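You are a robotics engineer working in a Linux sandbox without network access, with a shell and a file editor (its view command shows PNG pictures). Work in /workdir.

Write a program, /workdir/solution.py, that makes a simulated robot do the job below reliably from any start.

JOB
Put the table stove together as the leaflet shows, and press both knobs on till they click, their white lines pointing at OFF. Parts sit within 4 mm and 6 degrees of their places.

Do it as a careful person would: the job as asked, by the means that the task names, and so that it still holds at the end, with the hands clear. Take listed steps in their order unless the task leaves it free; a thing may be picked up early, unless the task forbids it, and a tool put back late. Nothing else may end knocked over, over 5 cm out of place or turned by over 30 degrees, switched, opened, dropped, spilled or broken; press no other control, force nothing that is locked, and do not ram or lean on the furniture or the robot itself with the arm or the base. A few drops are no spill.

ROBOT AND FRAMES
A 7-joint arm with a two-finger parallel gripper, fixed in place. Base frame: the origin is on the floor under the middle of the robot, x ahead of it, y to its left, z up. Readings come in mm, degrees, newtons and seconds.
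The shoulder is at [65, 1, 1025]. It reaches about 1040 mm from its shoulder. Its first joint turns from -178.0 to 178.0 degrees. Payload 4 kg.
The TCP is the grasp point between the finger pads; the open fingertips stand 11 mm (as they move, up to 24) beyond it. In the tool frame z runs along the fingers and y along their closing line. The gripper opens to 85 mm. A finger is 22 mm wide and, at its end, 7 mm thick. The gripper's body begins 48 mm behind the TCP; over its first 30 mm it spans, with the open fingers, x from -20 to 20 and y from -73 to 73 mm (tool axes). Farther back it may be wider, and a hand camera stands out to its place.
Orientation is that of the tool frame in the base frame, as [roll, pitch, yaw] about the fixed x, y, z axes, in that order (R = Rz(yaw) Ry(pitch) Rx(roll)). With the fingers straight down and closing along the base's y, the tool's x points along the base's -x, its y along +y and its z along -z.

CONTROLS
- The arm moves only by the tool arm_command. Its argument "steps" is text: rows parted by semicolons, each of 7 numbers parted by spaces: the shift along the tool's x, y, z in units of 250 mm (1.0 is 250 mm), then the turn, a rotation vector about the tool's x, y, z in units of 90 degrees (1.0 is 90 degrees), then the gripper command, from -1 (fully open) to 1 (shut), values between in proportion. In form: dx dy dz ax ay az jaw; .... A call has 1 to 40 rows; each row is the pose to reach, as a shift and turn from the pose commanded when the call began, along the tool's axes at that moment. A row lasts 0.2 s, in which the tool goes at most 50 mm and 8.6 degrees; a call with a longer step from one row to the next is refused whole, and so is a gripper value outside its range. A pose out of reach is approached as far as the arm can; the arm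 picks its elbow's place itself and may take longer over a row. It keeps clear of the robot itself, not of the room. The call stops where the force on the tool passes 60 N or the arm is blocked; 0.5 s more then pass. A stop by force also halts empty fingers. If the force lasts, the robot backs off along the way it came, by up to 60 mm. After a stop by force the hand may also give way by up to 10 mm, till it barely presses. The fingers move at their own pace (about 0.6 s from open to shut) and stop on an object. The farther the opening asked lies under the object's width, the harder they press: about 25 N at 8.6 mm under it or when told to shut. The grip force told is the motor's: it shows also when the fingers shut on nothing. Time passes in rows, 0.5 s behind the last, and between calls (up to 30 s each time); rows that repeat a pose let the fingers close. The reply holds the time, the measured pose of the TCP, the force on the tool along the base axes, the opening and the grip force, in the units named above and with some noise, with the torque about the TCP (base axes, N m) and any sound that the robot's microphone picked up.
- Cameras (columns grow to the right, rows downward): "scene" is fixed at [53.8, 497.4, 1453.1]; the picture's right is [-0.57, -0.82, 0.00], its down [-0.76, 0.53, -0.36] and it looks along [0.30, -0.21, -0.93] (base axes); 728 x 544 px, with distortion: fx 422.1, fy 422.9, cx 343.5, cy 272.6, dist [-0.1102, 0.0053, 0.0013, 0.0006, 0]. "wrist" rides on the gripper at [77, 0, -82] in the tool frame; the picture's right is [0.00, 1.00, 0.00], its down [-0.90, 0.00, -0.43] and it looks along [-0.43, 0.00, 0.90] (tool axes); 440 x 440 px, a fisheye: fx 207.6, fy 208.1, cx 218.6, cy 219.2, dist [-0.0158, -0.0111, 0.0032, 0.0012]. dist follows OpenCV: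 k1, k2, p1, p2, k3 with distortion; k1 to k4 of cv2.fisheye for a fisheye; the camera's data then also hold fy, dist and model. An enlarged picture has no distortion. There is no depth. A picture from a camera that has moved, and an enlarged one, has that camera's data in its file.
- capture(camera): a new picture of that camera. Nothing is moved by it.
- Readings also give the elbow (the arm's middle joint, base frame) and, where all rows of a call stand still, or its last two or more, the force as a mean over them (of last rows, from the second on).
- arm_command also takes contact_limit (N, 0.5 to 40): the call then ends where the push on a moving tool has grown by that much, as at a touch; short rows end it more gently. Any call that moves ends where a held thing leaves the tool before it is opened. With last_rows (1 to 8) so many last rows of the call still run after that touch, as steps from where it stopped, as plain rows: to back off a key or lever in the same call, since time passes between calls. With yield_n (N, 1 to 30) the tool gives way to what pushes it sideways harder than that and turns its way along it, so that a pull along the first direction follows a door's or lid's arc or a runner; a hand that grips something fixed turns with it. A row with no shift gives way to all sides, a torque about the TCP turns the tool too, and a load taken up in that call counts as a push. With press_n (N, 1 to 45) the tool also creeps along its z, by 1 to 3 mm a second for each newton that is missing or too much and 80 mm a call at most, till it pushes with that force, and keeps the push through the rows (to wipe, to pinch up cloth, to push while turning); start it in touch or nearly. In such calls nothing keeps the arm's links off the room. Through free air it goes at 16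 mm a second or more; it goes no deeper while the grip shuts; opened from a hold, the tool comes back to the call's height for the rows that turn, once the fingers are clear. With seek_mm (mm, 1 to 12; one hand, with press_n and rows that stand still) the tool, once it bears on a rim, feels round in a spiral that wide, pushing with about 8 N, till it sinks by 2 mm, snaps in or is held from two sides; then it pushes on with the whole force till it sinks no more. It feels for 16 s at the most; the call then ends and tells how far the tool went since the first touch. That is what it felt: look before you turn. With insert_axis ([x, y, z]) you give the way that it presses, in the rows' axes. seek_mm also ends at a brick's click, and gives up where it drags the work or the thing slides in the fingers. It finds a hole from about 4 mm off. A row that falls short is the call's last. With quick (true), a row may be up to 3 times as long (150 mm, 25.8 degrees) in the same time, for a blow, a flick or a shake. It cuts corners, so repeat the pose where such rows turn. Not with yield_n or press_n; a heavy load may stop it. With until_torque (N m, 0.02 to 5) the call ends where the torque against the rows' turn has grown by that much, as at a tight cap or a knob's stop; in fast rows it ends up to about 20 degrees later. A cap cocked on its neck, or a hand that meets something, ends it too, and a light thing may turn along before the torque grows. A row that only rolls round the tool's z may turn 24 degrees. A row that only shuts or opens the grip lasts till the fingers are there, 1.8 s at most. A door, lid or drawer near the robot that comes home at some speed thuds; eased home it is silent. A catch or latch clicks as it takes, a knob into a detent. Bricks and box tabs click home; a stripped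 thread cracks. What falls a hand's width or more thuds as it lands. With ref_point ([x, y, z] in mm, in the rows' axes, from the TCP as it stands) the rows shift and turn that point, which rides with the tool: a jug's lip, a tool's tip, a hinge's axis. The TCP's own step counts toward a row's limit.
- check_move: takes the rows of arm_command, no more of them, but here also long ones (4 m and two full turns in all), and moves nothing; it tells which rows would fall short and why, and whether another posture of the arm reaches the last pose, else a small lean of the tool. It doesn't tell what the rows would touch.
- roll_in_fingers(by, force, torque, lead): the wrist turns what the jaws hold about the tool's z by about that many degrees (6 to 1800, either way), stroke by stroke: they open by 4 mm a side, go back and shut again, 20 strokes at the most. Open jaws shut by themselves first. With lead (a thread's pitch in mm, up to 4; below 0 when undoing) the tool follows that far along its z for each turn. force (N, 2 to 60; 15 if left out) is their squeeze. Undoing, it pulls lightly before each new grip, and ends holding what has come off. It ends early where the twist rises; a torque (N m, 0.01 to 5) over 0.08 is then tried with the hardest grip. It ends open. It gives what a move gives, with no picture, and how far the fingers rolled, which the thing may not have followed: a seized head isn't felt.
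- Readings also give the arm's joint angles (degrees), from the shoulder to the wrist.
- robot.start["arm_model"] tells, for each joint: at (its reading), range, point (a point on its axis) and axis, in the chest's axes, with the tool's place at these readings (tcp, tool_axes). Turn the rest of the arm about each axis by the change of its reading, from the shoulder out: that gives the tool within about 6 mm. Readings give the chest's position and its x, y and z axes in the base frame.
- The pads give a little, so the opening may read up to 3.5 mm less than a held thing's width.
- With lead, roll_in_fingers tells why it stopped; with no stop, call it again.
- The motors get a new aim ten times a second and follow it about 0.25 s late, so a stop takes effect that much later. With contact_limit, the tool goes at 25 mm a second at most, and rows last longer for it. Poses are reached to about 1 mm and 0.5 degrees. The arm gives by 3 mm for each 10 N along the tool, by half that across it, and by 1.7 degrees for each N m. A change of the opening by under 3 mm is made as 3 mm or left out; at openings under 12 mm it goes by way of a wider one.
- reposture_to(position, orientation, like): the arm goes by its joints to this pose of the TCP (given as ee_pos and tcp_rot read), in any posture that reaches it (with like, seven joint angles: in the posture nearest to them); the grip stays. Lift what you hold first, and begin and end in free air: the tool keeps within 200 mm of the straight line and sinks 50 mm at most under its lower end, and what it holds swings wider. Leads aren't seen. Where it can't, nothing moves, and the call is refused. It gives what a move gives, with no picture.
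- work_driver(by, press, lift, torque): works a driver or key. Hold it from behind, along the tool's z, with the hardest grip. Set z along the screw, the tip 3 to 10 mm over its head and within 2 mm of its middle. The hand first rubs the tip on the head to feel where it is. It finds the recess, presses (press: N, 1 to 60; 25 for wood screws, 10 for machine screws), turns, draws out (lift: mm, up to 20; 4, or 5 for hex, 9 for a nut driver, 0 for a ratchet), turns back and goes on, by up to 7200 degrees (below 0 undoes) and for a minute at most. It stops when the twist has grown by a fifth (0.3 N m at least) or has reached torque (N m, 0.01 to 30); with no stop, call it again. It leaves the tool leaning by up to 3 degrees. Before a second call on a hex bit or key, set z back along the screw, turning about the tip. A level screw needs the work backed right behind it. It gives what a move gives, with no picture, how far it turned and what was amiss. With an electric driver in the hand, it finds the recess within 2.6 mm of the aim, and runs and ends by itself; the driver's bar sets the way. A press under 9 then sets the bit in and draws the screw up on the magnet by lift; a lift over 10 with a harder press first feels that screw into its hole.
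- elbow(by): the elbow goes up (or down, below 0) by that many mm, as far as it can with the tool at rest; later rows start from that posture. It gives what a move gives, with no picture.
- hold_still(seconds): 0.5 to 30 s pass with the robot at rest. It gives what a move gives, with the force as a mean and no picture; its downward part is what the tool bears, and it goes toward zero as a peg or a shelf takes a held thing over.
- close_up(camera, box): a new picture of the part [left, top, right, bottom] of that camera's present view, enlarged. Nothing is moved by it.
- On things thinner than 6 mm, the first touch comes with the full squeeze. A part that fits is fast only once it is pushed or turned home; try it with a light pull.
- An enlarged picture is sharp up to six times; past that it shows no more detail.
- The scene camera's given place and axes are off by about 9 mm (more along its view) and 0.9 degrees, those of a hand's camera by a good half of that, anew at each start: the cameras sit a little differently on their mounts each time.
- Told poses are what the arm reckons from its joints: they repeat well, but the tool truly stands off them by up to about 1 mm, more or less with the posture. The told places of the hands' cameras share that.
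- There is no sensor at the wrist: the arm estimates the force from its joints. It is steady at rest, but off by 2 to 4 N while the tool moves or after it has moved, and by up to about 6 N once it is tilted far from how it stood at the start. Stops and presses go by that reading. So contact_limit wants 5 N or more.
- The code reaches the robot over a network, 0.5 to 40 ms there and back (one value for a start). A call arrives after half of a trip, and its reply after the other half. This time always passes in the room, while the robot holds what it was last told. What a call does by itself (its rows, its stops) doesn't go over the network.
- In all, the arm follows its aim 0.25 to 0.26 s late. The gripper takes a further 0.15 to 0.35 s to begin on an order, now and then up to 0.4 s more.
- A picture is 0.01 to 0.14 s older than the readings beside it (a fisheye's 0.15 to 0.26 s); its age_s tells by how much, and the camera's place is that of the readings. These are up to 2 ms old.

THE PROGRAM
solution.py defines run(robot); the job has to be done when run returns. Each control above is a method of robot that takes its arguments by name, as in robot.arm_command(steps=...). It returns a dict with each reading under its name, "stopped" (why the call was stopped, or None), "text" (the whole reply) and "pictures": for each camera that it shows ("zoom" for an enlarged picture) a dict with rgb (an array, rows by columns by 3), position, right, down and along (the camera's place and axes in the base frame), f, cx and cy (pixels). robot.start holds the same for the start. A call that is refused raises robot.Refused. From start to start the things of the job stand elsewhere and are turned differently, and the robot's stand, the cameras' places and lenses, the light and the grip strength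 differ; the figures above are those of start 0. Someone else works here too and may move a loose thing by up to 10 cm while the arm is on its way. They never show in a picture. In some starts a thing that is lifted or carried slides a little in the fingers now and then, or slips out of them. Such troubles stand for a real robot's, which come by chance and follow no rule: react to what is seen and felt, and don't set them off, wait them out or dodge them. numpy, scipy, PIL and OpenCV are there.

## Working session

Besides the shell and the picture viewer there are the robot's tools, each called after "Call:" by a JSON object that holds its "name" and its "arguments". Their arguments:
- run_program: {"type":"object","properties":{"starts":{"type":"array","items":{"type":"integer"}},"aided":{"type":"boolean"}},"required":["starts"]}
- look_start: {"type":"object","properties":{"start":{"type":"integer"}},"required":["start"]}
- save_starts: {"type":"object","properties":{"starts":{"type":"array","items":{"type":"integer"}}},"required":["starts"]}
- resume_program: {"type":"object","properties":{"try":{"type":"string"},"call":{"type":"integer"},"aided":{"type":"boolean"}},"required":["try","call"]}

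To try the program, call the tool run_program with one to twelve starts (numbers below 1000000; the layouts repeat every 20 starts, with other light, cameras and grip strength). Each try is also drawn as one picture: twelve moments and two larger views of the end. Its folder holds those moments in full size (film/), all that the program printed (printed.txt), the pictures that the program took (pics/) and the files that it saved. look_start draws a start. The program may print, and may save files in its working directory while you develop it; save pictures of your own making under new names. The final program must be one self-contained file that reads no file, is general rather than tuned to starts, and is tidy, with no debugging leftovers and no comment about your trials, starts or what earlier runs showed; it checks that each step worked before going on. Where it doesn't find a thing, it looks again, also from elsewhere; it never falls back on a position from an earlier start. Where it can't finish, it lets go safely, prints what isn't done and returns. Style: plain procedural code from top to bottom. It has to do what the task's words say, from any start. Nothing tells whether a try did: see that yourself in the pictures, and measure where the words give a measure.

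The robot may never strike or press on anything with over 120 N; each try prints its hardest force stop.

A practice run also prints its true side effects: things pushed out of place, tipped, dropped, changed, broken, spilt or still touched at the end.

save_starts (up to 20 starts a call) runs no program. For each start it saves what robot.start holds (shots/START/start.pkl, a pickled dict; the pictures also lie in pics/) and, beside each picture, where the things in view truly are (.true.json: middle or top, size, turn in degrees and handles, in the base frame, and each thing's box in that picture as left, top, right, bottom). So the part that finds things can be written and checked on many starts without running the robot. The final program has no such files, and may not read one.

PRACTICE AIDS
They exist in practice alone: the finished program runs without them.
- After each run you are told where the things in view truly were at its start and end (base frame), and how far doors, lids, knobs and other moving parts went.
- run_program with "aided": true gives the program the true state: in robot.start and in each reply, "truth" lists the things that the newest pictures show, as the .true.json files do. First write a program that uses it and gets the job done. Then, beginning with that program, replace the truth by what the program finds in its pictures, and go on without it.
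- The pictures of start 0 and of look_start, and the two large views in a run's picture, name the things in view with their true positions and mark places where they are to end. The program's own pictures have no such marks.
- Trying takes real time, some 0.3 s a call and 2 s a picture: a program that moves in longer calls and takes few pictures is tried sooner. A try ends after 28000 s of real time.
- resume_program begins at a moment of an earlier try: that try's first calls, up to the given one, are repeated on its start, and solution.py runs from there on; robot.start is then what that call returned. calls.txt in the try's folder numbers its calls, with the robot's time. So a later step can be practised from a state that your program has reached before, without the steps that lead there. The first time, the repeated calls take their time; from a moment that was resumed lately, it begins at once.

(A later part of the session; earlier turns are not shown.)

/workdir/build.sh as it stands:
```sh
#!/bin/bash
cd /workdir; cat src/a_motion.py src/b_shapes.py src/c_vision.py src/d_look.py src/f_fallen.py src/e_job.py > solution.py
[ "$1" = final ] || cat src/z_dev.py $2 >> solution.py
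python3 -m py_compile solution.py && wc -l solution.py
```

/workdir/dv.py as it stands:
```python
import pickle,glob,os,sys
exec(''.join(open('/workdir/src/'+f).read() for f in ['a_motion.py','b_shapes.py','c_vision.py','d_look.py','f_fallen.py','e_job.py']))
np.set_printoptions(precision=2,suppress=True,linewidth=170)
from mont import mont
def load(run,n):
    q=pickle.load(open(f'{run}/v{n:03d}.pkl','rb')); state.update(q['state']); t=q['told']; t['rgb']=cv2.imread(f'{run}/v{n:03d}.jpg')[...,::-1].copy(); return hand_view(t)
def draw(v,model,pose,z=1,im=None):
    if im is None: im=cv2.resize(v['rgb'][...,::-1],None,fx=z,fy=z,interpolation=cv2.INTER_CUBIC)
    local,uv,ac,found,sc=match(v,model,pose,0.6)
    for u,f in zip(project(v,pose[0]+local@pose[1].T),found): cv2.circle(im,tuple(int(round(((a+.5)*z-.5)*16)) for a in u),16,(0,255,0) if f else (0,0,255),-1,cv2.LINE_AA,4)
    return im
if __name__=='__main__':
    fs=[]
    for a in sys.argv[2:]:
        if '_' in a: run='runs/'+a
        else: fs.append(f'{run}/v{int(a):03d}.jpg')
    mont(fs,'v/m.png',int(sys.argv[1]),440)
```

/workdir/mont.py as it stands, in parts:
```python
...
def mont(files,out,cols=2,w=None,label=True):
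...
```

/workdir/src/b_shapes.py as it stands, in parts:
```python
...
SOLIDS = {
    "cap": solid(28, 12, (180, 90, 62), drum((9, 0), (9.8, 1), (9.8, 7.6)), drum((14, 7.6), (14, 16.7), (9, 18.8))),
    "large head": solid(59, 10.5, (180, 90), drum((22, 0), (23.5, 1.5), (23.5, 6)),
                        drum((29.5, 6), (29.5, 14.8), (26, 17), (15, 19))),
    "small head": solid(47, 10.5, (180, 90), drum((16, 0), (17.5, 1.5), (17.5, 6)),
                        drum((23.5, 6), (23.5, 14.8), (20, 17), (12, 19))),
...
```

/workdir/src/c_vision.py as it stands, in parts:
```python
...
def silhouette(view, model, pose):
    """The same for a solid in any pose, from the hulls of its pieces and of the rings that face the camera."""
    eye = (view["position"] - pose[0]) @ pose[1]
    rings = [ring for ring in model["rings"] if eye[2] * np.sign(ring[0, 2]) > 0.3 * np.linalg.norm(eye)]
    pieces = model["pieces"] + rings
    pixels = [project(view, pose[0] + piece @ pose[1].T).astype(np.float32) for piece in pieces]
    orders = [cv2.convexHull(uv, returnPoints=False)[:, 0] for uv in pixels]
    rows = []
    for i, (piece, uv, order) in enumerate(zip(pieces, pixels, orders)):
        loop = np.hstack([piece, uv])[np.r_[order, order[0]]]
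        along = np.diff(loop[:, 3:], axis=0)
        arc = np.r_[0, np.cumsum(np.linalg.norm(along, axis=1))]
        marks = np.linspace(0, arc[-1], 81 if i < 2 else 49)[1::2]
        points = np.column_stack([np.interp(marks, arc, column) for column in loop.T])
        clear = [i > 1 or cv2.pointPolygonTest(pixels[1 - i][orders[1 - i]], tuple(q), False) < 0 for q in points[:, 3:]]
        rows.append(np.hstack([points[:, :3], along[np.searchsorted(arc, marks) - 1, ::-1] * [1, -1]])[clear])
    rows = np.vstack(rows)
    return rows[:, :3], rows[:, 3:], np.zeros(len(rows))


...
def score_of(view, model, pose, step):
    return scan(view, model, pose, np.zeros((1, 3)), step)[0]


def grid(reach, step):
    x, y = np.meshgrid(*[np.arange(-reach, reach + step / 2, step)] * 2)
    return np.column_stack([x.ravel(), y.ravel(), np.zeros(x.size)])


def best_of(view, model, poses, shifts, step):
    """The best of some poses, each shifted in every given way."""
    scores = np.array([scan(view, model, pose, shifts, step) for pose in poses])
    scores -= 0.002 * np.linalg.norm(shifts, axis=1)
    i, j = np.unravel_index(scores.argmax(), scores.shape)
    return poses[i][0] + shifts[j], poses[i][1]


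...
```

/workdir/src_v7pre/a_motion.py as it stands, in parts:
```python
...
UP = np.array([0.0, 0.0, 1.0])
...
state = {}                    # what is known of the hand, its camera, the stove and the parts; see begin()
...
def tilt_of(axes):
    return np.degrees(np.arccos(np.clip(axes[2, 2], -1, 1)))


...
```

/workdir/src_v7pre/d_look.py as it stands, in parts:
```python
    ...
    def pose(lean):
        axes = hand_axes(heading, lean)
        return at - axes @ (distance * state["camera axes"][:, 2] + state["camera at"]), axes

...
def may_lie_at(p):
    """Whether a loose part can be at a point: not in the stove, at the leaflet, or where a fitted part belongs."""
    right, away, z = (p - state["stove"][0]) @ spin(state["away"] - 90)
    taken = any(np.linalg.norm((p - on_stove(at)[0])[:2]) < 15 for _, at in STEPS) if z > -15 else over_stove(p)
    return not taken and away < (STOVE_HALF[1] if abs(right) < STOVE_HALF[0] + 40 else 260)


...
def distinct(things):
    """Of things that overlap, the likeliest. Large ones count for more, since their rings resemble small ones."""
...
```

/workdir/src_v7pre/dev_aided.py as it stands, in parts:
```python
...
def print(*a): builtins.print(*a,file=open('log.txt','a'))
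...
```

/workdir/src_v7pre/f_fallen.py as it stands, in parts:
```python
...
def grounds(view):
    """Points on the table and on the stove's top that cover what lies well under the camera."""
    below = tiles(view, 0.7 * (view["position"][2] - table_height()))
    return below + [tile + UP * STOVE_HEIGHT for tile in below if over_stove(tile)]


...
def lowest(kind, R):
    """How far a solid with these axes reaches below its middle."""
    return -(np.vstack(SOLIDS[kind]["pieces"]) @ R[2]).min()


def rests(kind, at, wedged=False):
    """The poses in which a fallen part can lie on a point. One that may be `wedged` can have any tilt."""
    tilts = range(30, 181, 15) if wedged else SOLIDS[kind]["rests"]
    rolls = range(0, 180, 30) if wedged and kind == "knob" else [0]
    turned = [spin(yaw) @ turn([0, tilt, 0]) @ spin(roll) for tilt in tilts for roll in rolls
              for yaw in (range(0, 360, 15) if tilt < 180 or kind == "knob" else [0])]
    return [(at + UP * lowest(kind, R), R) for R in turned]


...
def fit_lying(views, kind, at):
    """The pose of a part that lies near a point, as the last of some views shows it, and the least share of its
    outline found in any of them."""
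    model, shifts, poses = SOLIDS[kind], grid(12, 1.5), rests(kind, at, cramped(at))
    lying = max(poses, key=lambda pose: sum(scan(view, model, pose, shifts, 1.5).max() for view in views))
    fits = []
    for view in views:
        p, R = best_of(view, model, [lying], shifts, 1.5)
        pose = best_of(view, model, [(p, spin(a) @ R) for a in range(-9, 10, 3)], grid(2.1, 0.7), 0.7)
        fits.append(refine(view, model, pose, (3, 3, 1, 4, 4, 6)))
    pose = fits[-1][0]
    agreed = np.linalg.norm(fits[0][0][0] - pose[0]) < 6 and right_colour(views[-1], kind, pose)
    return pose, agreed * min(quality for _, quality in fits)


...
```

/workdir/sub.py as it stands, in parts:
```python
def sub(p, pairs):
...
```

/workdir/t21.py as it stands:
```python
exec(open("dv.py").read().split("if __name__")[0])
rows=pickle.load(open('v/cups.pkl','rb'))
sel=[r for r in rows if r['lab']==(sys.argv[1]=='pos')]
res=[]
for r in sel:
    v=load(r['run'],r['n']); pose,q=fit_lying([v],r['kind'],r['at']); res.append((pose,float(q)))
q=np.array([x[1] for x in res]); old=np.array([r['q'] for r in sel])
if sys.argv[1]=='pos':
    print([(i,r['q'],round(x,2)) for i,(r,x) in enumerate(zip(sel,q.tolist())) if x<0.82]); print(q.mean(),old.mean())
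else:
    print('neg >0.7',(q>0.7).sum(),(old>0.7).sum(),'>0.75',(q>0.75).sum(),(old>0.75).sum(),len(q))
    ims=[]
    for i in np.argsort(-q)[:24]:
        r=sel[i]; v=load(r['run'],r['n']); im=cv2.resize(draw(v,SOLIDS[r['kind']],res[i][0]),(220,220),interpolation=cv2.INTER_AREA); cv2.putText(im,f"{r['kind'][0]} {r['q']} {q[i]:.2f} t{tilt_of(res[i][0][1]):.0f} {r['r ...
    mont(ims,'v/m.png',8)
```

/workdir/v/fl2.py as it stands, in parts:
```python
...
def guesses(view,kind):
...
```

View /workdir/v/m.png

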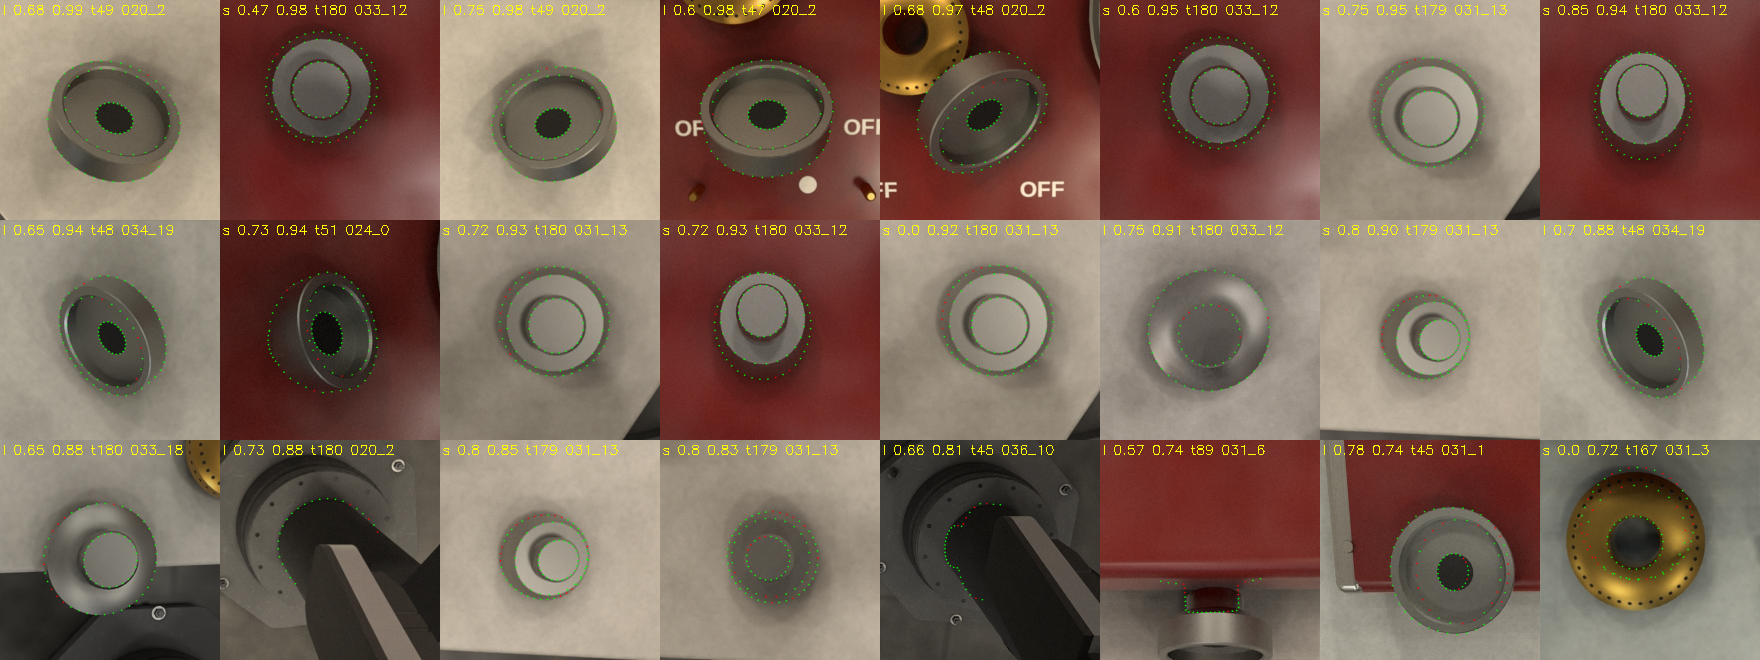

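```bash
cd /workdir; cat > t22.py <<'E'
exec(open("dv.py").read().split("if __name__")[0])
import time
rows=pickle.load(open('v/cups.pkl','rb'))
cramped=lambda p: True
pos=[r for r in rows if r['lab']]
ims=[]
for i in (37,38,39,40,41,42,43,49,50,56,57,60,63,64,66,68):
    r=pos[i]; v=load(r['run'],r['n']); t0=time.time(); pose,q=fit_lying([v],r['kind'],r['at'])
    print(i,round(q,2),pose[0],round(tilt_of(pose[1])),round(time.time()-t0,1),[(t['kind'],round(np.linalg.norm((t['pose'][0]-r['at'])[:2]))) for t in state['loose'] if np.linalg.norm((t['pose'][0]-r['at'])[:2])<70])
    ims.append(cv2.resize(draw(v,SOLIDS[r['kind']],pose),(220,220),interpolation=cv2.INTER_AREA))
mont(ims,'v/m.png',8)
E
python3 t22.py
```

```text
37 0.87 [463.28 176.09 761.28] 148 0.6 []
38 0.89 [463.14 175.32 760.57] 149 0.7 []
39 0.87 [463.11 176.25 761.13] 149 0.7 []
40 0.92 [463.22 175.07 760.65] 149 0.6 []
41 0.89 [463.17 174.94 760.99] 149 0.7 []
42 0.88 [462.13 175.94 759.61] 148 0.6 [('small head', 22)]
43 0.86 [463.02 175.44 760.72] 149 0.7 []
49 0.72 [502.75 155.83 761.51] 60 0.6 []
50 0.76 [502.36 155.61 762.12] 45 0.7 []
56 0.86 [371.43 221.15 762.32] 48 0.6 [('cap', 38)]
57 0.82 [371.39 220.89 762.39] 47 0.6 [('cap', 38)]
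60 0.86 [371.25 220.71 762.94] 47 0.6 [('cap', 42)]
63 0.93 [538.89 239.79 751.85] 179 0.6 [('small head', 52), ('knob', 63)]
64 0.9 [538.73 239.32 750.39] 179 0.6 [('small head', 52), ('knob', 63)]
66 0.84 [538.81 239.37 750.59] 179 0.7 [('knob', 64), ('small head', 49)]
68 0.9 [538.67 239.37 750.6 ] 179 0.7 [('small head', 51), ('knob', 65)]
```

View /workdir/v/m.png

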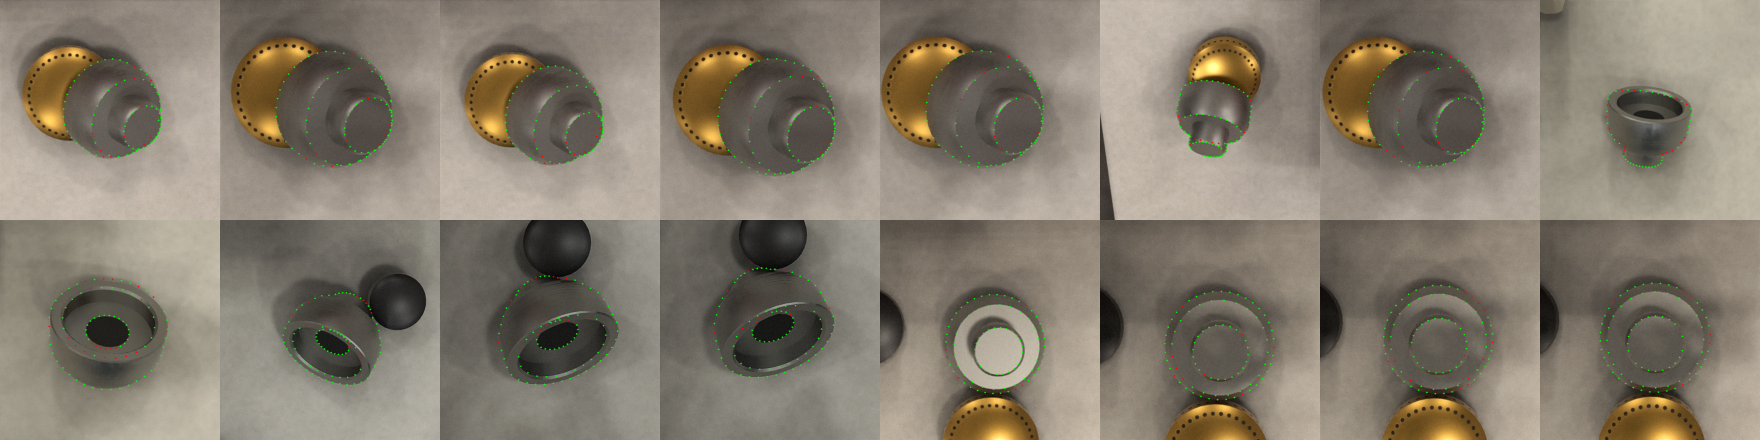

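```bash
cd /workdir; cat > t20.py <<'E'
from sub import sub
sub('src/f_fallen.py',[
('''    """The poses in which a fallen part can lie on a point. One that may be `wedged` can have any tilt."""
    tilts = range(30, 181, 15) if wedged else SOLIDS[kind]["rests"]
''','''    """The poses in which a fallen part can lie on a point. One that may be `wedged` can have any tilt."""
    tilts = {*SOLIDS[kind]["rests"], *(range(30, 181, 15) if wedged else ())}
'''),
('''rests(kind, at, cramped(at))''','''rests(kind, at, cramped(at) or "cup" in kind)''')])
sub('src/c_vision.py',[('''        clear = [i > 1 or cv2.pointPolygonTest(pixels[1 - i][orders[1 - i]], tuple(q), False) < 0 for q in points[:, 3:]]
''','''        clear = [i > 1 or cv2.pointPolygonTest(hulls[1 - i], tuple(q), False) < 0 for q in points[:, 3:]]
'''),('''    rows = []
    for i, (piece''','''    hulls, rows = [uv[order] for uv, order in zip(pixels, orders)], []
    for i, (piece''')])
E
python3 t20.py; python3 t21.py pos > v/s.txt & python3 t21.py neg; wait; cat v/s.txt
cat > t23.py <<'E'
exec(open("dv.py").read().split("if __name__")[0])
rows=pickle.load(open('v/cups.pkl','rb'))
pos=[r for r in rows if r['lab'] and not r['second']]
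for r in pos[int(sys.argv[1])::2]:
    for n in range(r['n'],0,-1):
        view=load(r['run'],n)
        if view.get('model')=='fisheye': break
    kind=r['kind']; model, shifts, guesses = SOLIDS[kind], grid(25, 2.5), []
    for ground in grounds(view):
        p, R = best_of(view, model, rests(kind, ground), shifts, 2.5)
        p, R = best_of(view, model, [(p, R)], grid(2, 1), 1)
        if may_lie_at(p):
            guesses.append({"kind": kind, "pose": (p - UP * lowest(kind, R), R), "score": score_of(view, model, (p, R), 1)})
    print(r['run'],n,kind,[(round(np.linalg.norm(g['pose'][0]-r['at'])),round(float(g['score']),2)) for g in distinct(guesses)[:5]],flush=True)
E
python3 t23.py 0 > v/s.txt & python3 t23.py 1; wait; cat v/s.txt
```

```text
neg >0.7 29 126 >0.75 24 104 454
[(13, 0.83, 0.8), (49, 0.86, 0.79), (67, 0.72, 0.81)]
0.9214066308101211 0.8275714285714285
runs/020_start2 355 large cup [(1, 0.62), (215, 0.55), (219, 0.47), (248, 0.42), (211, 0.42)]
runs/020_start2 376 large cup [(1, 0.67), (245, 0.58), (229, 0.53), (51, 0.51), (245, 0.46)]
runs/020_start5 100 small cup [(1, 0.49), (312, 0.44), (257, 0.42), (187, 0.41), (220, 0.41)]
runs/024_start17 57 large cup [(0, 0.74), (279, 0.61), (279, 0.59), (244, 0.51), (204, 0.49)]
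runs/024_start17 80 large cup [(116, 0.62), (1, 0.53), (281, 0.48), (137, 0.41), (223, 0.4)]
runs/024_start17 126 small cup [(0, 0.67), (70, 0.5), (297, 0.49), (239, 0.46), (151, 0.43)]
runs/026_start5 117 large cup [(8, 0.59), (148, 0.57), (112, 0.51), (275, 0.41), (215, 0.38)]
runs/033_start12 70 large cup [(1, 0.55), (143, 0.38), (253, 0.38), (217, 0.38), (183, 0.37)]
runs/033_start12 108 small cup [(6, 0.47), (117, 0.47), (242, 0.4), (201, 0.39), (126, 0.39)]
runs/033_start16 70 large cup [(94, 0.63), (1, 0.6), (287, 0.42), (192, 0.42), (375, 0.4)]
runs/033_start19 69 small cup [(1, 0.6), (142, 0.54), (261, 0.53), (308, 0.51), (280, 0.46)]
runs/036_start16 54 large cup [(92, 0.62), (0, 0.56), (297, 0.5), (100, 0.43), (136, 0.4)]
runs/036_start16 99 small cup [(0, 0.62), (105, 0.55), (244, 0.46), (205, 0.42), (242, 0.4)]
runs/036_start6 75 small cup [(56, 0.55), (5, 0.52), (231, 0.46), (163, 0.41), (63, 0.4)]
runs/036_start6 173 small cup [(3, 0.53), (52, 0.51), (239, 0.49), (228, 0.48), (363, 0.43)]
runs/020_start2 235 large cup [(0, 0.7), (162, 0.48), (270, 0.37), (330, 0.36), (263, 0.35)]
runs/020_start2 365 large cup [(1, 0.62), (247, 0.55), (230, 0.52), (50, 0.51), (243, 0.45)]
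runs/020_start2 387 large cup [(1, 0.65), (232, 0.59), (248, 0.57), (52, 0.52), (193, 0.42)]
runs/020_start5 111 small cup [(4, 0.51), (190, 0.43), (203, 0.41), (133, 0.39), (152, 0.38)]
runs/024_start17 68 large cup [(111, 0.59), (1, 0.53), (272, 0.48), (219, 0.38), (163, 0.38)]
runs/024_start17 91 large cup [(1, 0.63), (212, 0.54), (245, 0.54), (143, 0.46), (203, 0.45)]
runs/024_start17 138 small cup [(0, 0.67), (70, 0.48), (297, 0.48), (212, 0.44), (151, 0.43)]
runs/031_start13 207 small cup [(159, 0.52), (1, 0.52), (225, 0.48), (256, 0.38), (162, 0.38)]
runs/033_start12 96 small cup [(3, 0.5), (117, 0.49), (203, 0.4), (233, 0.39), (294, 0.37)]
runs/033_start12 192 small cup [(342, 0.48), (371, 0.43), (265, 0.42), (1, 0.41), (129, 0.39)]
runs/033_start18 59 large cup [(96, 0.59), (1, 0.5), (176, 0.49), (82, 0.4), (206, 0.36)]
runs/034_start19 85 large cup [(0, 0.7), (183, 0.61), (207, 0.53), (275, 0.44), (255, 0.41)]
runs/036_start16 87 small cup [(1, 0.63), (104, 0.51), (240, 0.45), (101, 0.45), (146, 0.44)]
runs/036_start6 49 large cup [(0, 0.69), (170, 0.56), (156, 0.41), (243, 0.39), (225, 0.38)]
runs/036_start6 87 small cup [(53, 0.55), (1, 0.54), (166, 0.44), (232, 0.43), (192, 0.43)]
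```

View /workdir/v/m.png

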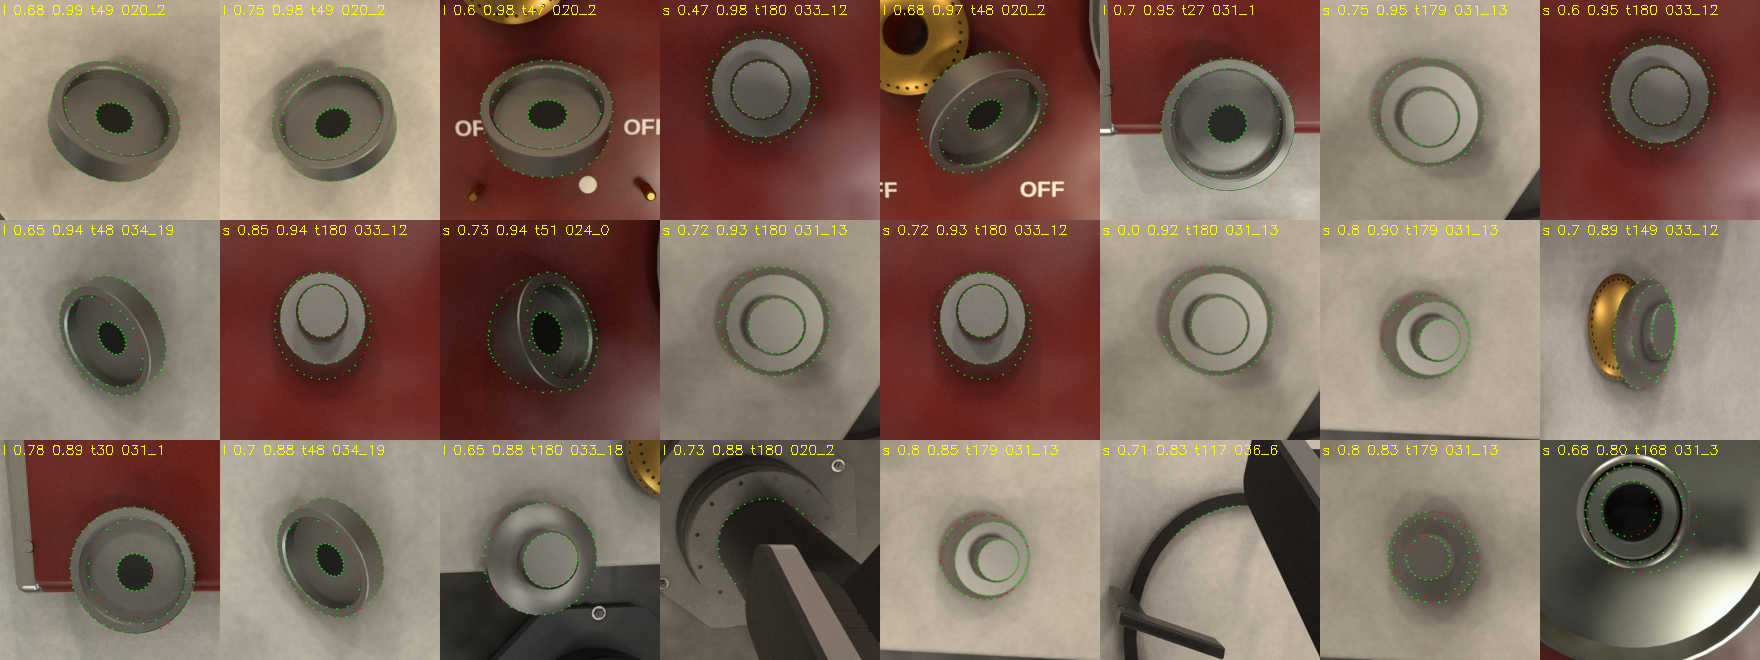

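```bash
cd /workdir; cat v/drop2.py; echo ------; cat v/drop.py; cat rep.sh; rm -rf src_v7pre; cp -r src src_v7
./build.sh dev v/drop2.py
```

```text
_DROP = {"large cup", "small cup", "cap", "knob", "small head"}
# dev stress: drop each part once somewhere on its way
_rng = np.random.default_rng(); _DR = {"left": None, "kind": None}
_NAME={'drip tray':'tray','large burner cup':'large cup','small burner cup':'small cup','large burner head':'large head','small burner head':'small head','simmer cap':'cap','pan support':'support','stove knob':'knob'}
_DROP = globals().get("_DROP", set(_NAME.values()))
_fp = fit_part
def fit_part(robot, kind, at, count):
    _DR.update(left=_rng.uniform(0.12, 0.95) if kind in _DROP else None, kind=kind, frac=True)
    return _fp(robot, kind, at, count)
_sip = set_in_place
def set_in_place(robot, kind, at, seat, heading):
    if _DR["left"] is not None and _DR["frac"]:
        _DR.update(left=_DR["left"] * (70 + np.linalg.norm((held_pose()[0] - seat[0])[:2]) - 50), frac=False)
    return _sip(robot, kind, at, seat, heading)
_sd = send
def send(robot, poses, **o):
    if _DR["left"] is not None and not _DR["frac"] and state["held"] is not None and not o:
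        d = np.cumsum(np.linalg.norm(np.diff([state["p"]] + [q for q, _ in poses], axis=0), axis=1))
        if d[-1] < _DR["left"]:
            _DR["left"] -= d[-1]
        else:
            k = int(np.argmax(d >= _DR["left"])); _DR["left"] = None; p, R = state["p"], state["R"]
            poses = (list(poses) + [poses[-1]] * 3)[:k + 2]; jo = min(1, max(-1, 1 - 2 * (GRIPS[_DR["kind"]][0] + 25) / 85))
            rows = [[*(R.T @ (q - p) / 250), *(Rotation.from_matrix(R.T @ Q).as_rotvec(degrees=True) / 90), jo if i >= k - 1 else 1] for i, (q, Q) in enumerate(poses)]
            note(robot.arm_command(steps="; ".join(" ".join(f"{v:.6f}" for v in row) for row in rows)))
            r = _sd(robot, [(state["p"], state["R"])] * 5); robot.hold_still(seconds=1.5); h = held_pose()[0]
            ts = [t for c in ("scene", "wrist") for t in robot.capture(camera=c).get("truth", []) if _NAME.get(t["name"]) == _DR["kind"]]
            t = min(ts, key=lambda t: np.linalg.norm(np.array(t["centre"])[:2] - h[:2])) if ts else None
            S = lambda x: ((np.array(x) - state["stove"][0]) @ state["stove"][1]).round()
            _log("DROP", _DR["kind"], "from", S(h), "to", t and (S(t["centre"]), "tilt", t["tilt"], "foot", round(t["foot_top_z"][0] - state["stove"][0][2])))
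            return {**r, "stopped": "dropped"}
    return _sd(robot, poses, **o)
------
# dev stress: drop each part once somewhere on its way
_rng = np.random.default_rng(); _DR = {"left": None, "kind": None}
_NAME={'drip tray':'tray','large burner cup':'large cup','small burner cup':'small cup','large burner head':'large head','small burner head':'small head','simmer cap':'cap','pan support':'support','stove knob':'knob'}
_DROP = globals().get("_DROP", set(_NAME.values()))
_fp = fit_part
def fit_part(robot, kind, at, count):
    _DR.update(left=_rng.uniform(0.12, 0.95) if kind in _DROP else None, kind=kind, frac=True)
    return _fp(robot, kind, at, count)
_sip = set_in_place
def set_in_place(robot, kind, at, seat, heading):
    if _DR["left"] is not None and _DR["frac"]:
        _DR.update(left=_DR["left"] * (70 + np.linalg.norm((held_pose()[0] - seat[0])[:2]) - 50), frac=False)
    return _sip(robot, kind, at, seat, heading)
_sd = send
def send(robot, poses, **o):
    if _DR["left"] is not None and not _DR["frac"] and state["held"] is not None and not o:
        d = np.cumsum(np.linalg.norm(np.diff([state["p"]] + [q for q, _ in poses], axis=0), axis=1))
        if d[-1] < _DR["left"]:
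            _DR["left"] -= d[-1]
        else:
            k = int(np.argmax(d >= _DR["left"])); _DR["left"] = None; p, R = state["p"], state["R"]
            poses = (list(poses) + [poses[-1]] * 3)[:k + 2]; jo = min(1, max(-1, 1 - 2 * (GRIPS[_DR["kind"]][0] + 25) / 85))
            rows = [[*(R.T @ (q - p) / 250), *(Rotation.from_matrix(R.T @ Q).as_rotvec(degrees=True) / 90), jo if i >= k - 1 else 1] for i, (q, Q) in enumerate(poses)]
            note(robot.arm_command(steps="; ".join(" ".join(f"{v:.6f}" for v in row) for row in rows)))
            r = _sd(robot, [(state["p"], state["R"])] * 5); robot.hold_still(seconds=1.5); h = held_pose()[0]
            ts = [t for c in ("scene", "wrist") for t in robot.capture(camera=c).get("truth", []) if _NAME.get(t["name"]) == _DR["kind"]]
            t = min(ts, key=lambda t: np.linalg.norm(np.array(t["centre"])[:2] - h[:2])) if ts else None
            S = lambda x: ((np.array(x) - state["stove"][0]) @ state["stove"][1]).round()
            _log("DROP", _DR["kind"], "from", S(h), "to", t and (S(t["centre"]), "tilt", t["tilt"], "foot", round(t["foot_top_z"][0] - state["stove"][0][2])))
            return {**r, "stopped": "dropped"}
    return _sd(robot, poses, **o)
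#!/bin/bash
# summary of unusual log lines of a batch
for d in runs/$1_start*; do echo "== $d $(tail -1 $d/log.txt)"; grep -n "STOP\|SHORT\|feel_for\|False\|put_back\|Error\|check_stove\|inspect  -> (False" $d/log.txt | cut -c1-${2:-150}; n=$(grep -c move_by_joints $d/log.txt); [ $n != 1 ] && echo "  repostures $n"; 
python3 - $d <<'P'
import sys,re,numpy as np
L=open(sys.argv[1]+'/log.txt').read().split('\n'); prev=None; w=[]
for l in L:
    if 'plan_grip' in l: prev=None
    m=re.search(r'> fit_part \((.*?) \(',l)
    if m: kind=m.group(1)
    m=re.search(r'(p\d+)\] check_hold  -> True \[(.*?)\] tilt \[(.*?)\] q ([\d.]+)',l)
    if m:
        h=np.array(m.group(2).split(),float); t=np.array(m.group(3).split(),float); q=float(m.group(4))
        if (prev is not None and np.linalg.norm(h-prev)>2) or abs(t).max()>2 or q<0.58: print('  hold',kind,m.group(1),None if prev is None else (h-prev).round(1),t,q)
        prev=h
    m=re.search(r'measure \((.*?) \[(.*?)\]y.*? (\d+)\) -> \(\[(.*?)\]y.*? ([\d.]+)\)',l)
    if m and m.group(3)=='8':
        a,b=[np.array(m.group(k).split(),float) for k in (2,4)]; w.append(np.linalg.norm((b-a)[:2]))
    m=re.search(r'lower  -> ([-\d.]+)',l)
    if m and abs(float(m.group(1)))>2.3: print('  lower',kind,m.group(1))
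print('  offsets',' '.join(f'{x:.1f}' for x in w))
P
done
1623 solution.py
```

```bash
cd /workdir; (echo '_DROP = {"large cup", "small cup"}'; cat v/drop.py) > v/drop3.py; ./build.sh dev v/drop3.py
```

```text
1623 solution.py
```

Call:
{"name": "run_program", "arguments": {"starts": [6,16,12,13,0,17,19,2], "aided": true}}

```text
start 6: the program ran to its end; ended at 842 s after 659 calls; force stops 0; side effects: none; picture: runs/037_start6/film.png
truly, at the start (base frame, mm): table stove middle [540.0, 508.0, 782.0], turned -43.0 degrees; drip tray middle [108.0, 678.0, 746.0], turned 22.0 degrees; large burner cup middle [227.0, 452.0, 756.0], turned 43.0 degrees; large burner head middle [351.0, 387.0, 749.0], turned 47.0 degrees; pan support middle [292.0, 836.0, 772.0], turned 164.0 degrees; drip tray middle [691.0, 21.0, 746.0], turned 91.0 degrees; small burner cup middle [564.0, 160.0, 756.0], turned -59.0 degrees; small burner head middle [505.0, 206.0, 749.0], turned 144.0 degrees; pan support middle [911.0, 257.0, 772.0], turned -167.0 degrees; simmer cap middle [424.0, 333.0, 749.0], turned 123.0 degrees; stove knob middle [373.0, 274.0, 753.0], turned 179.0 degrees; stove knob middle [497.0, 288.0, 753.0], turned -48.0 degrees
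truly, at the end (base frame, mm): table stove middle [540.0, 508.0, 782.0], turned -43.0 degrees; drip tray middle [455.0, 631.0, 816.0], turned 3.0 degrees; large burner cup middle [455.0, 630.0, 828.0], turned 176.0 degrees; large burner head middle [455.0, 630.0, 847.0], turned 58.0 degrees; pan support middle [455.0, 631.0, 842.0], turned 136.0 degrees; drip tray middle [652.0, 445.0, 816.0], turned 126.0 degrees; small burner cup middle [652.0, 444.0, 828.0], turned -64.0 degrees; small burner head middle [652.0, 444.0, 847.0], turned 150.0 degrees; pan support middle [652.0, 444.0, 842.0], turned 137.0 degrees; simmer cap middle [455.0, 631.0, 858.0], turned 135.0 degrees; stove knob middle [500.0, 415.0, 824.0], turned -44.0 degrees; stove knob middle [434.0, 477.0, 824.0], turned -43.0 degrees; stove leaflet middle [747.0, 713.0, 873.0], turned -52.0 degrees
The stove is put together, with both knobs at OFF.

start 16: the program ran to its end; ended at 936 s after 755 calls; force stops 0; side effects: none; picture: runs/037_start16/film.png
truly, at the start (base frame, mm): table stove middle [413.0, 507.0, 782.0], turned -52.0 degrees; drip tray middle [-58.0, 679.0, 746.0], turned -157.0 degrees; large burner cup middle [109.0, 475.0, 756.0], turned -178.0 degrees; large burner head middle [175.0, 381.0, 749.0], turned -161.0 degrees; pan support middle [123.0, 804.0, 772.0], turned 33.0 degrees; drip tray middle [691.0, 82.0, 746.0], turned 39.0 degrees; small burner cup middle [383.0, 134.0, 756.0], turned 141.0 degrees; small burner head middle [459.0, 154.0, 749.0], turned 51.0 degrees; pan support middle [800.0, 238.0, 772.0], turned 131.0 degrees; simmer cap middle [400.0, 221.0, 749.0], turned -104.0 degrees; stove knob middle [246.0, 303.0,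 753.0], turned -35.0 degrees; stove knob middle [270.0, 224.0, 753.0], turned 49.0 degrees
truly, at the end (base frame, mm): table stove middle [413.0, 507.0, 782.0], turned -52.0 degrees; drip tray middle [348.0, 641.0, 816.0], turned -161.0 degrees; large burner cup middle [348.0, 641.0, 828.0], turned 170.0 degrees; large burner head middle [348.0, 641.0, 847.0], turned -162.0 degrees; pan support middle [349.0, 642.0, 842.0], turned 38.0 degrees; drip tray middle [514.0, 427.0, 816.0], turned 59.0 degrees; small burner cup middle [513.0, 427.0, 828.0], turned -170.0 degrees; small burner head middle [513.0, 426.0, 847.0], turned 56.0 degrees; pan support middle [514.0, 426.0, 842.0], turned -142.0 degrees; simmer cap middle [348.0, 641.0, 858.0], turned 13.0 degrees; stove knob middle [304.0, 493.0, 824.0], turned -52.0 degrees; stove knob middle [359.0, 422.0, 824.0], turned -53.0 degrees; stove leaflet middle [617.0, 731.0, 873.0], turned -44.0 degrees
The stove is put together, with both knobs at OFF.

start 12: the program ran to its end; ended at 729 s after 622 calls; force stops 0; side effects: none; picture: runs/037_start12/film.png
truly, at the start (base frame, mm): table stove middle [498.0, 456.0, 782.0], turned -49.0 degrees; drip tray middle [56.0, 621.0, 746.0], turned -34.0 degrees; large burner cup middle [138.0, 499.0, 756.0], turned -47.0 degrees; large burner head middle [205.0, 414.0, 749.0], turned -39.0 degrees; pan support middle [241.0, 772.0, 772.0], turned 70.0 degrees; drip tray middle [694.0, 52.0, 746.0], turned 137.0 degrees; small burner cup middle [516.0, 137.0, 756.0], turned -40.0 degrees; small burner head middle [455.0, 195.0, 749.0], turned 175.0 degrees; pan support middle [829.0, 239.0, 772.0], turned 129.0 degrees; simmer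 cap middle [261.0, 361.0, 749.0], turned 67.0 degrees; stove knob middle [334.0, 338.0, 753.0], turned 15.0 degrees; stove knob middle [361.0, 239.0, 753.0], turned -71.0 degrees
truly, at the end (base frame, mm): table stove middle [498.0, 456.0, 782.0], turned -49.0 degrees; drip tray middle [427.0, 586.0, 816.0], turned -62.0 degrees; large burner cup middle [426.0, 586.0, 828.0], turned -74.0 degrees; large burner head middle [427.0, 586.0, 847.0], turned -52.0 degrees; pan support middle [428.0, 587.0, 842.0], turned 41.0 degrees; drip tray middle [602.0, 381.0, 816.0], turned 146.0 degrees; small burner cup middle [602.0, 381.0, 828.0], turned -68.0 degrees; small burner head middle [602.0, 381.0, 847.0], turned -175.0 degrees; pan support middle [602.0, 382.0, 842.0], turned 131.0 degrees; simmer cap middle [427.0, 587.0, 858.0], turned 70.0 degrees; stove knob middle [390.0, 436.0, 824.0], turned -49.0 degrees; stove knob middle [449.0, 368.0, 824.0], turned -49.0 degrees; stove leaflet middle [723.0, 645.0, 873.0], turned -38.0 degrees
The stove is put together, with both knobs at OFF.

start 13: the program ran to its end; ended at 650 s after 548 calls; force stops 0; side effects: none; picture: runs/037_start13/film.png
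truly, at the start (base frame, mm): table stove middle [512.0, 482.0, 782.0], turned -42.0 degrees; drip tray middle [59.0, 645.0, 746.0], turned -82.0 degrees; large burner cup middle [166.0, 502.0, 756.0], turned -42.0 degrees; large burner head middle [240.0, 442.0, 749.0], turned -121.0 degrees; pan support middle [305.0, 848.0, 772.0], turned 22.0 degrees; drip tray middle [731.0, 87.0, 746.0], turned 104.0 degrees; small burner cup middle [525.0, 169.0, 756.0], turned -57.0 degrees; small burner head middle [464.0, 238.0, 749.0], turned 156.0 degrees; pan support middle [895.0, 242.0, 772.0], turned 162.0 degrees; simmer cap middle [286.0, 396.0, 749.0], turned -43.0 degrees; stove knob middle [338.0, 338.0, 753.0], turned -36.0 degrees; stove knob middle [415.0, 295.0, 753.0], turned -85.0 degrees
truly, at the end (base frame, mm): table stove middle [512.0, 482.0, 782.0], turned -42.0 degrees; drip tray middle [423.0, 601.0, 816.0], turned -101.0 degrees; large burner cup middle [423.0, 602.0, 828.0], turned 22.0 degrees; large burner head middle [424.0, 602.0, 847.0], turned -156.0 degrees; pan support middle [424.0, 602.0, 842.0], turned 48.0 degrees; drip tray middle [624.0, 422.0, 816.0], turned 138.0 degrees; small burner cup middle [624.0, 422.0, 828.0], turned 178.0 degrees; small burner head middle [625.0, 421.0, 847.0], turned 159.0 degrees; pan support middle [625.0, 422.0, 842.0], turned 138.0 degrees; simmer cap middle [424.0, 603.0, 858.0], turned -47.0 degrees; stove knob middle [407.0, 448.0, 824.0], turned -42.0 degrees; stove knob middle [474.0, 388.0, 824.0], turned -41.0 degrees
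The stove is put together, with both knobs at OFF.

start 0: the program ran to its end; ended at 630 s after 546 calls; force stops 0; side effects: none; picture: runs/037_start0/film.png
truly, at the start (base frame, mm): table stove middle [508.0, 479.0, 782.0], turned -46.0 degrees; drip tray middle [117.0, 695.0, 746.0], turned -61.0 degrees; large burner cup middle [173.0, 529.0, 756.0], turned 41.0 degrees; large burner head middle [257.0, 424.0, 749.0], turned -8.0 degrees; pan support middle [256.0, 853.0, 772.0], turned 63.0 degrees; drip tray middle [677.0, 94.0, 746.0], turned 42.0 degrees; small burner cup middle [504.0, 183.0, 756.0], turned 35.0 degrees; small burner head middle [433.0, 224.0, 749.0], turned -37.0 degrees; pan support middle [908.0, 300.0, 772.0], turned 52.0 degrees; simmer cap middle [286.0, 691.0, 749.0], turned -103.0 degrees; stove knob middle [328.0, 349.0, 753.0], turned 32.0 degrees; stove knob middle [393.0, 293.0, 753.0], turned 82.0 degrees
truly, at the end (base frame, mm): table stove middle [508.0, 479.0, 782.0], turned -46.0 degrees; drip tray middle [428.0, 604.0, 816.0], turned -91.0 degrees; large burner cup middle [427.0, 604.0, 828.0], turned 10.0 degrees; large burner head middle [428.0, 605.0, 847.0], turned -9.0 degrees; pan support middle [428.0, 604.0, 842.0], turned 44.0 degrees; drip tray middle [617.0, 412.0, 816.0], turned 64.0 degrees; small burner cup middle [616.0, 411.0, 828.0], turned 49.0 degrees; small burner head middle [616.0, 411.0, 847.0], turned -30.0 degrees; pan support middle [617.0, 411.0, 842.0], turned 44.0 degrees; simmer cap middle [428.0, 605.0, 858.0], turned -179.0 degrees; stove knob middle [401.0, 453.0, 824.0], turned -45.0 degrees; stove knob middle [464.0, 388.0, 824.0], turned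 -46.0 degrees; stove leaflet middle [765.0, 670.0, 873.0], turned -48.0 degrees
The stove is put together, with both knobs at OFF.

start 17: the program ran to its end; ended at 576 s after 510 calls; force stops 0; side effects: none; picture: runs/037_start17/film.png
truly, at the start (base frame, mm): table stove middle [484.0, 368.0, 782.0], turned -44.0 degrees; drip tray middle [94.0, 546.0, 746.0], turned 48.0 degrees; large burner cup middle [140.0, 394.0, 756.0], turned -56.0 degrees; large burner head middle [220.0, 307.0, 749.0], turned -146.0 degrees; pan support middle [265.0, 695.0, 772.0], turned 130.0 degrees; drip tray middle [670.0, 23.0, 746.0], turned 59.0 degrees; small burner cup middle [498.0, 68.0, 756.0], turned -62.0 degrees; small burner head middle [452.0, 130.0, 749.0], turned 149.0 degrees; pan support middle [881.0, 173.0, 772.0], turned -159.0 degrees; simmer cap middle [349.0, 230.0, 749.0], turned -130.0 degrees; stove knob middle [282.0, 253.0, 753.0], turned -127.0 degrees; stove knob middle [357.0, 136.0, 753.0], turned 9.0 degrees
truly, at the end (base frame, mm): table stove middle [484.0, 368.0, 782.0], turned -44.0 degrees; drip tray middle [401.0, 491.0, 816.0], turned 42.0 degrees; large burner cup middle [400.0, 492.0, 828.0], turned -77.0 degrees; large burner head middle [401.0, 491.0, 847.0], turned -151.0 degrees; pan support middle [401.0, 491.0, 842.0], turned 136.0 degrees; drip tray middle [594.0, 304.0, 816.0], turned 88.0 degrees; small burner cup middle [595.0, 303.0, 828.0], turned -47.0 degrees; small burner head middle [595.0, 304.0, 847.0], turned 147.0 degrees; pan support middle [595.0, 303.0, 842.0], turned -134.0 degrees; simmer cap middle [401.0, 492.0, 858.0], turned -107.0 degrees; stove knob middle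 [378.0, 338.0, 824.0], turned -44.0 degrees; stove knob middle [443.0, 276.0, 824.0], turned -44.0 degrees
The stove is put together, with both knobs at OFF.

start 19: the program ran to its end; ended at 750 s after 628 calls; force stops 0; side effects: none; picture: runs/037_start19/film.png
truly, at the start (base frame, mm): table stove middle [462.0, 504.0, 782.0], turned -51.0 degrees; drip tray middle [-35.0, 706.0, 746.0], turned 99.0 degrees; large burner cup middle [96.0, 626.0, 756.0], turned -151.0 degrees; large burner head middle [160.0, 461.0, 749.0], turned -5.0 degrees; pan support middle [179.0, 850.0, 772.0], turned -80.0 degrees; drip tray middle [672.0, 89.0, 746.0], turned 98.0 degrees; small burner cup middle [483.0, 139.0, 756.0], turned -24.0 degrees; small burner head middle [371.0, 207.0, 749.0], turned -174.0 degrees; pan support middle [853.0, 313.0, 772.0], turned 1.0 degrees; simmer cap middle [204.0, 391.0, 749.0], turned -48.0 degrees; stove knob middle [279.0, 349.0, 753.0], turned -57.0 degrees; stove knob middle [329.0, 287.0, 753.0], turned 138.0 degrees
truly, at the end (base frame, mm): table stove middle [462.0, 504.0, 782.0], turned -51.0 degrees; drip tray middle [394.0, 636.0, 816.0], turned 92.0 degrees; large burner cup middle [393.0, 636.0, 828.0], turned 42.0 degrees; large burner head middle [393.0, 636.0, 847.0], turned -26.0 degrees; pan support middle [394.0, 636.0, 842.0], turned -51.0 degrees; drip tray middle [564.0, 427.0, 816.0], turned 116.0 degrees; small burner cup middle [564.0, 427.0, 828.0], turned 32.0 degrees; small burner head middle [564.0, 427.0, 847.0], turned -173.0 degrees; pan support middle [565.0, 428.0, 842.0], turned 39.0 degrees; simmer cap middle [393.0, 637.0, 858.0], turned -56.0 degrees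; stove knob middle [353.0, 487.0, 824.0], turned -51.0 degrees; stove knob middle [410.0, 417.0, 824.0], turned -51.0 degrees; stove leaflet middle [604.0, 808.0, 873.0], turned -40.0 degrees
The stove is put together, with both knobs at OFF.

start 2: the program ran to its end; ended at 840 s after 677 calls; force stops 0; side effects: none; picture: runs/037_start2/film.png
truly, at the start (base frame, mm): table stove middle [455.0, 521.0, 782.0], turned -52.0 degrees; drip tray middle [-27.0, 720.0, 746.0], turned -144.0 degrees; large burner cup middle [82.0, 563.0, 756.0], turned -86.0 degrees; large burner head middle [164.0, 476.0, 749.0], turned -63.0 degrees; pan support middle [214.0, 857.0, 772.0], turned -27.0 degrees; drip tray middle [631.0, 18.0, 746.0], turned -9.0 degrees; small burner cup middle [540.0, 133.0, 756.0], turned 158.0 degrees; small burner head middle [407.0, 263.0, 749.0], turned -45.0 degrees; pan support middle [828.0, 237.0, 772.0], turned 154.0 degrees; simmer cap middle [205.0, 413.0, 749.0], turned -61.0 degrees; stove knob middle [259.0, 345.0, 753.0], turned -153.0 degrees; stove knob middle [329.0, 309.0, 753.0], turned -75.0 degrees
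truly, at the end (base frame, mm): table stove middle [455.0, 521.0, 782.0], turned -52.0 degrees; drip tray middle [391.0, 654.0, 816.0], turned -149.0 degrees; large burner cup middle [390.0, 654.0, 828.0], turned 144.0 degrees; large burner head middle [391.0, 655.0, 847.0], turned -82.0 degrees; pan support middle [390.0, 655.0, 842.0], turned -53.0 degrees; drip tray middle [554.0, 440.0, 816.0], turned 10.0 degrees; small burner cup middle [554.0, 440.0, 828.0], turned -109.0 degrees; small burner head middle [554.0, 440.0, 847.0], turned -41.0 degrees; pan support middle [554.0, 439.0, 842.0], turned -143.0 degrees; simmer cap middle [391.0, 655.0, 858.0], turned -65.0 degrees; stove knob middle [345.0, 507.0, 824.0], turned -52.0 degrees; stove knob middle [400.0, 436.0, 824.0], turned -53.0 degrees; stove leaflet middle [674.0, 720.0, 873.0], turned -47.0 degrees
The stove is put together, with both knobs at OFF.
```

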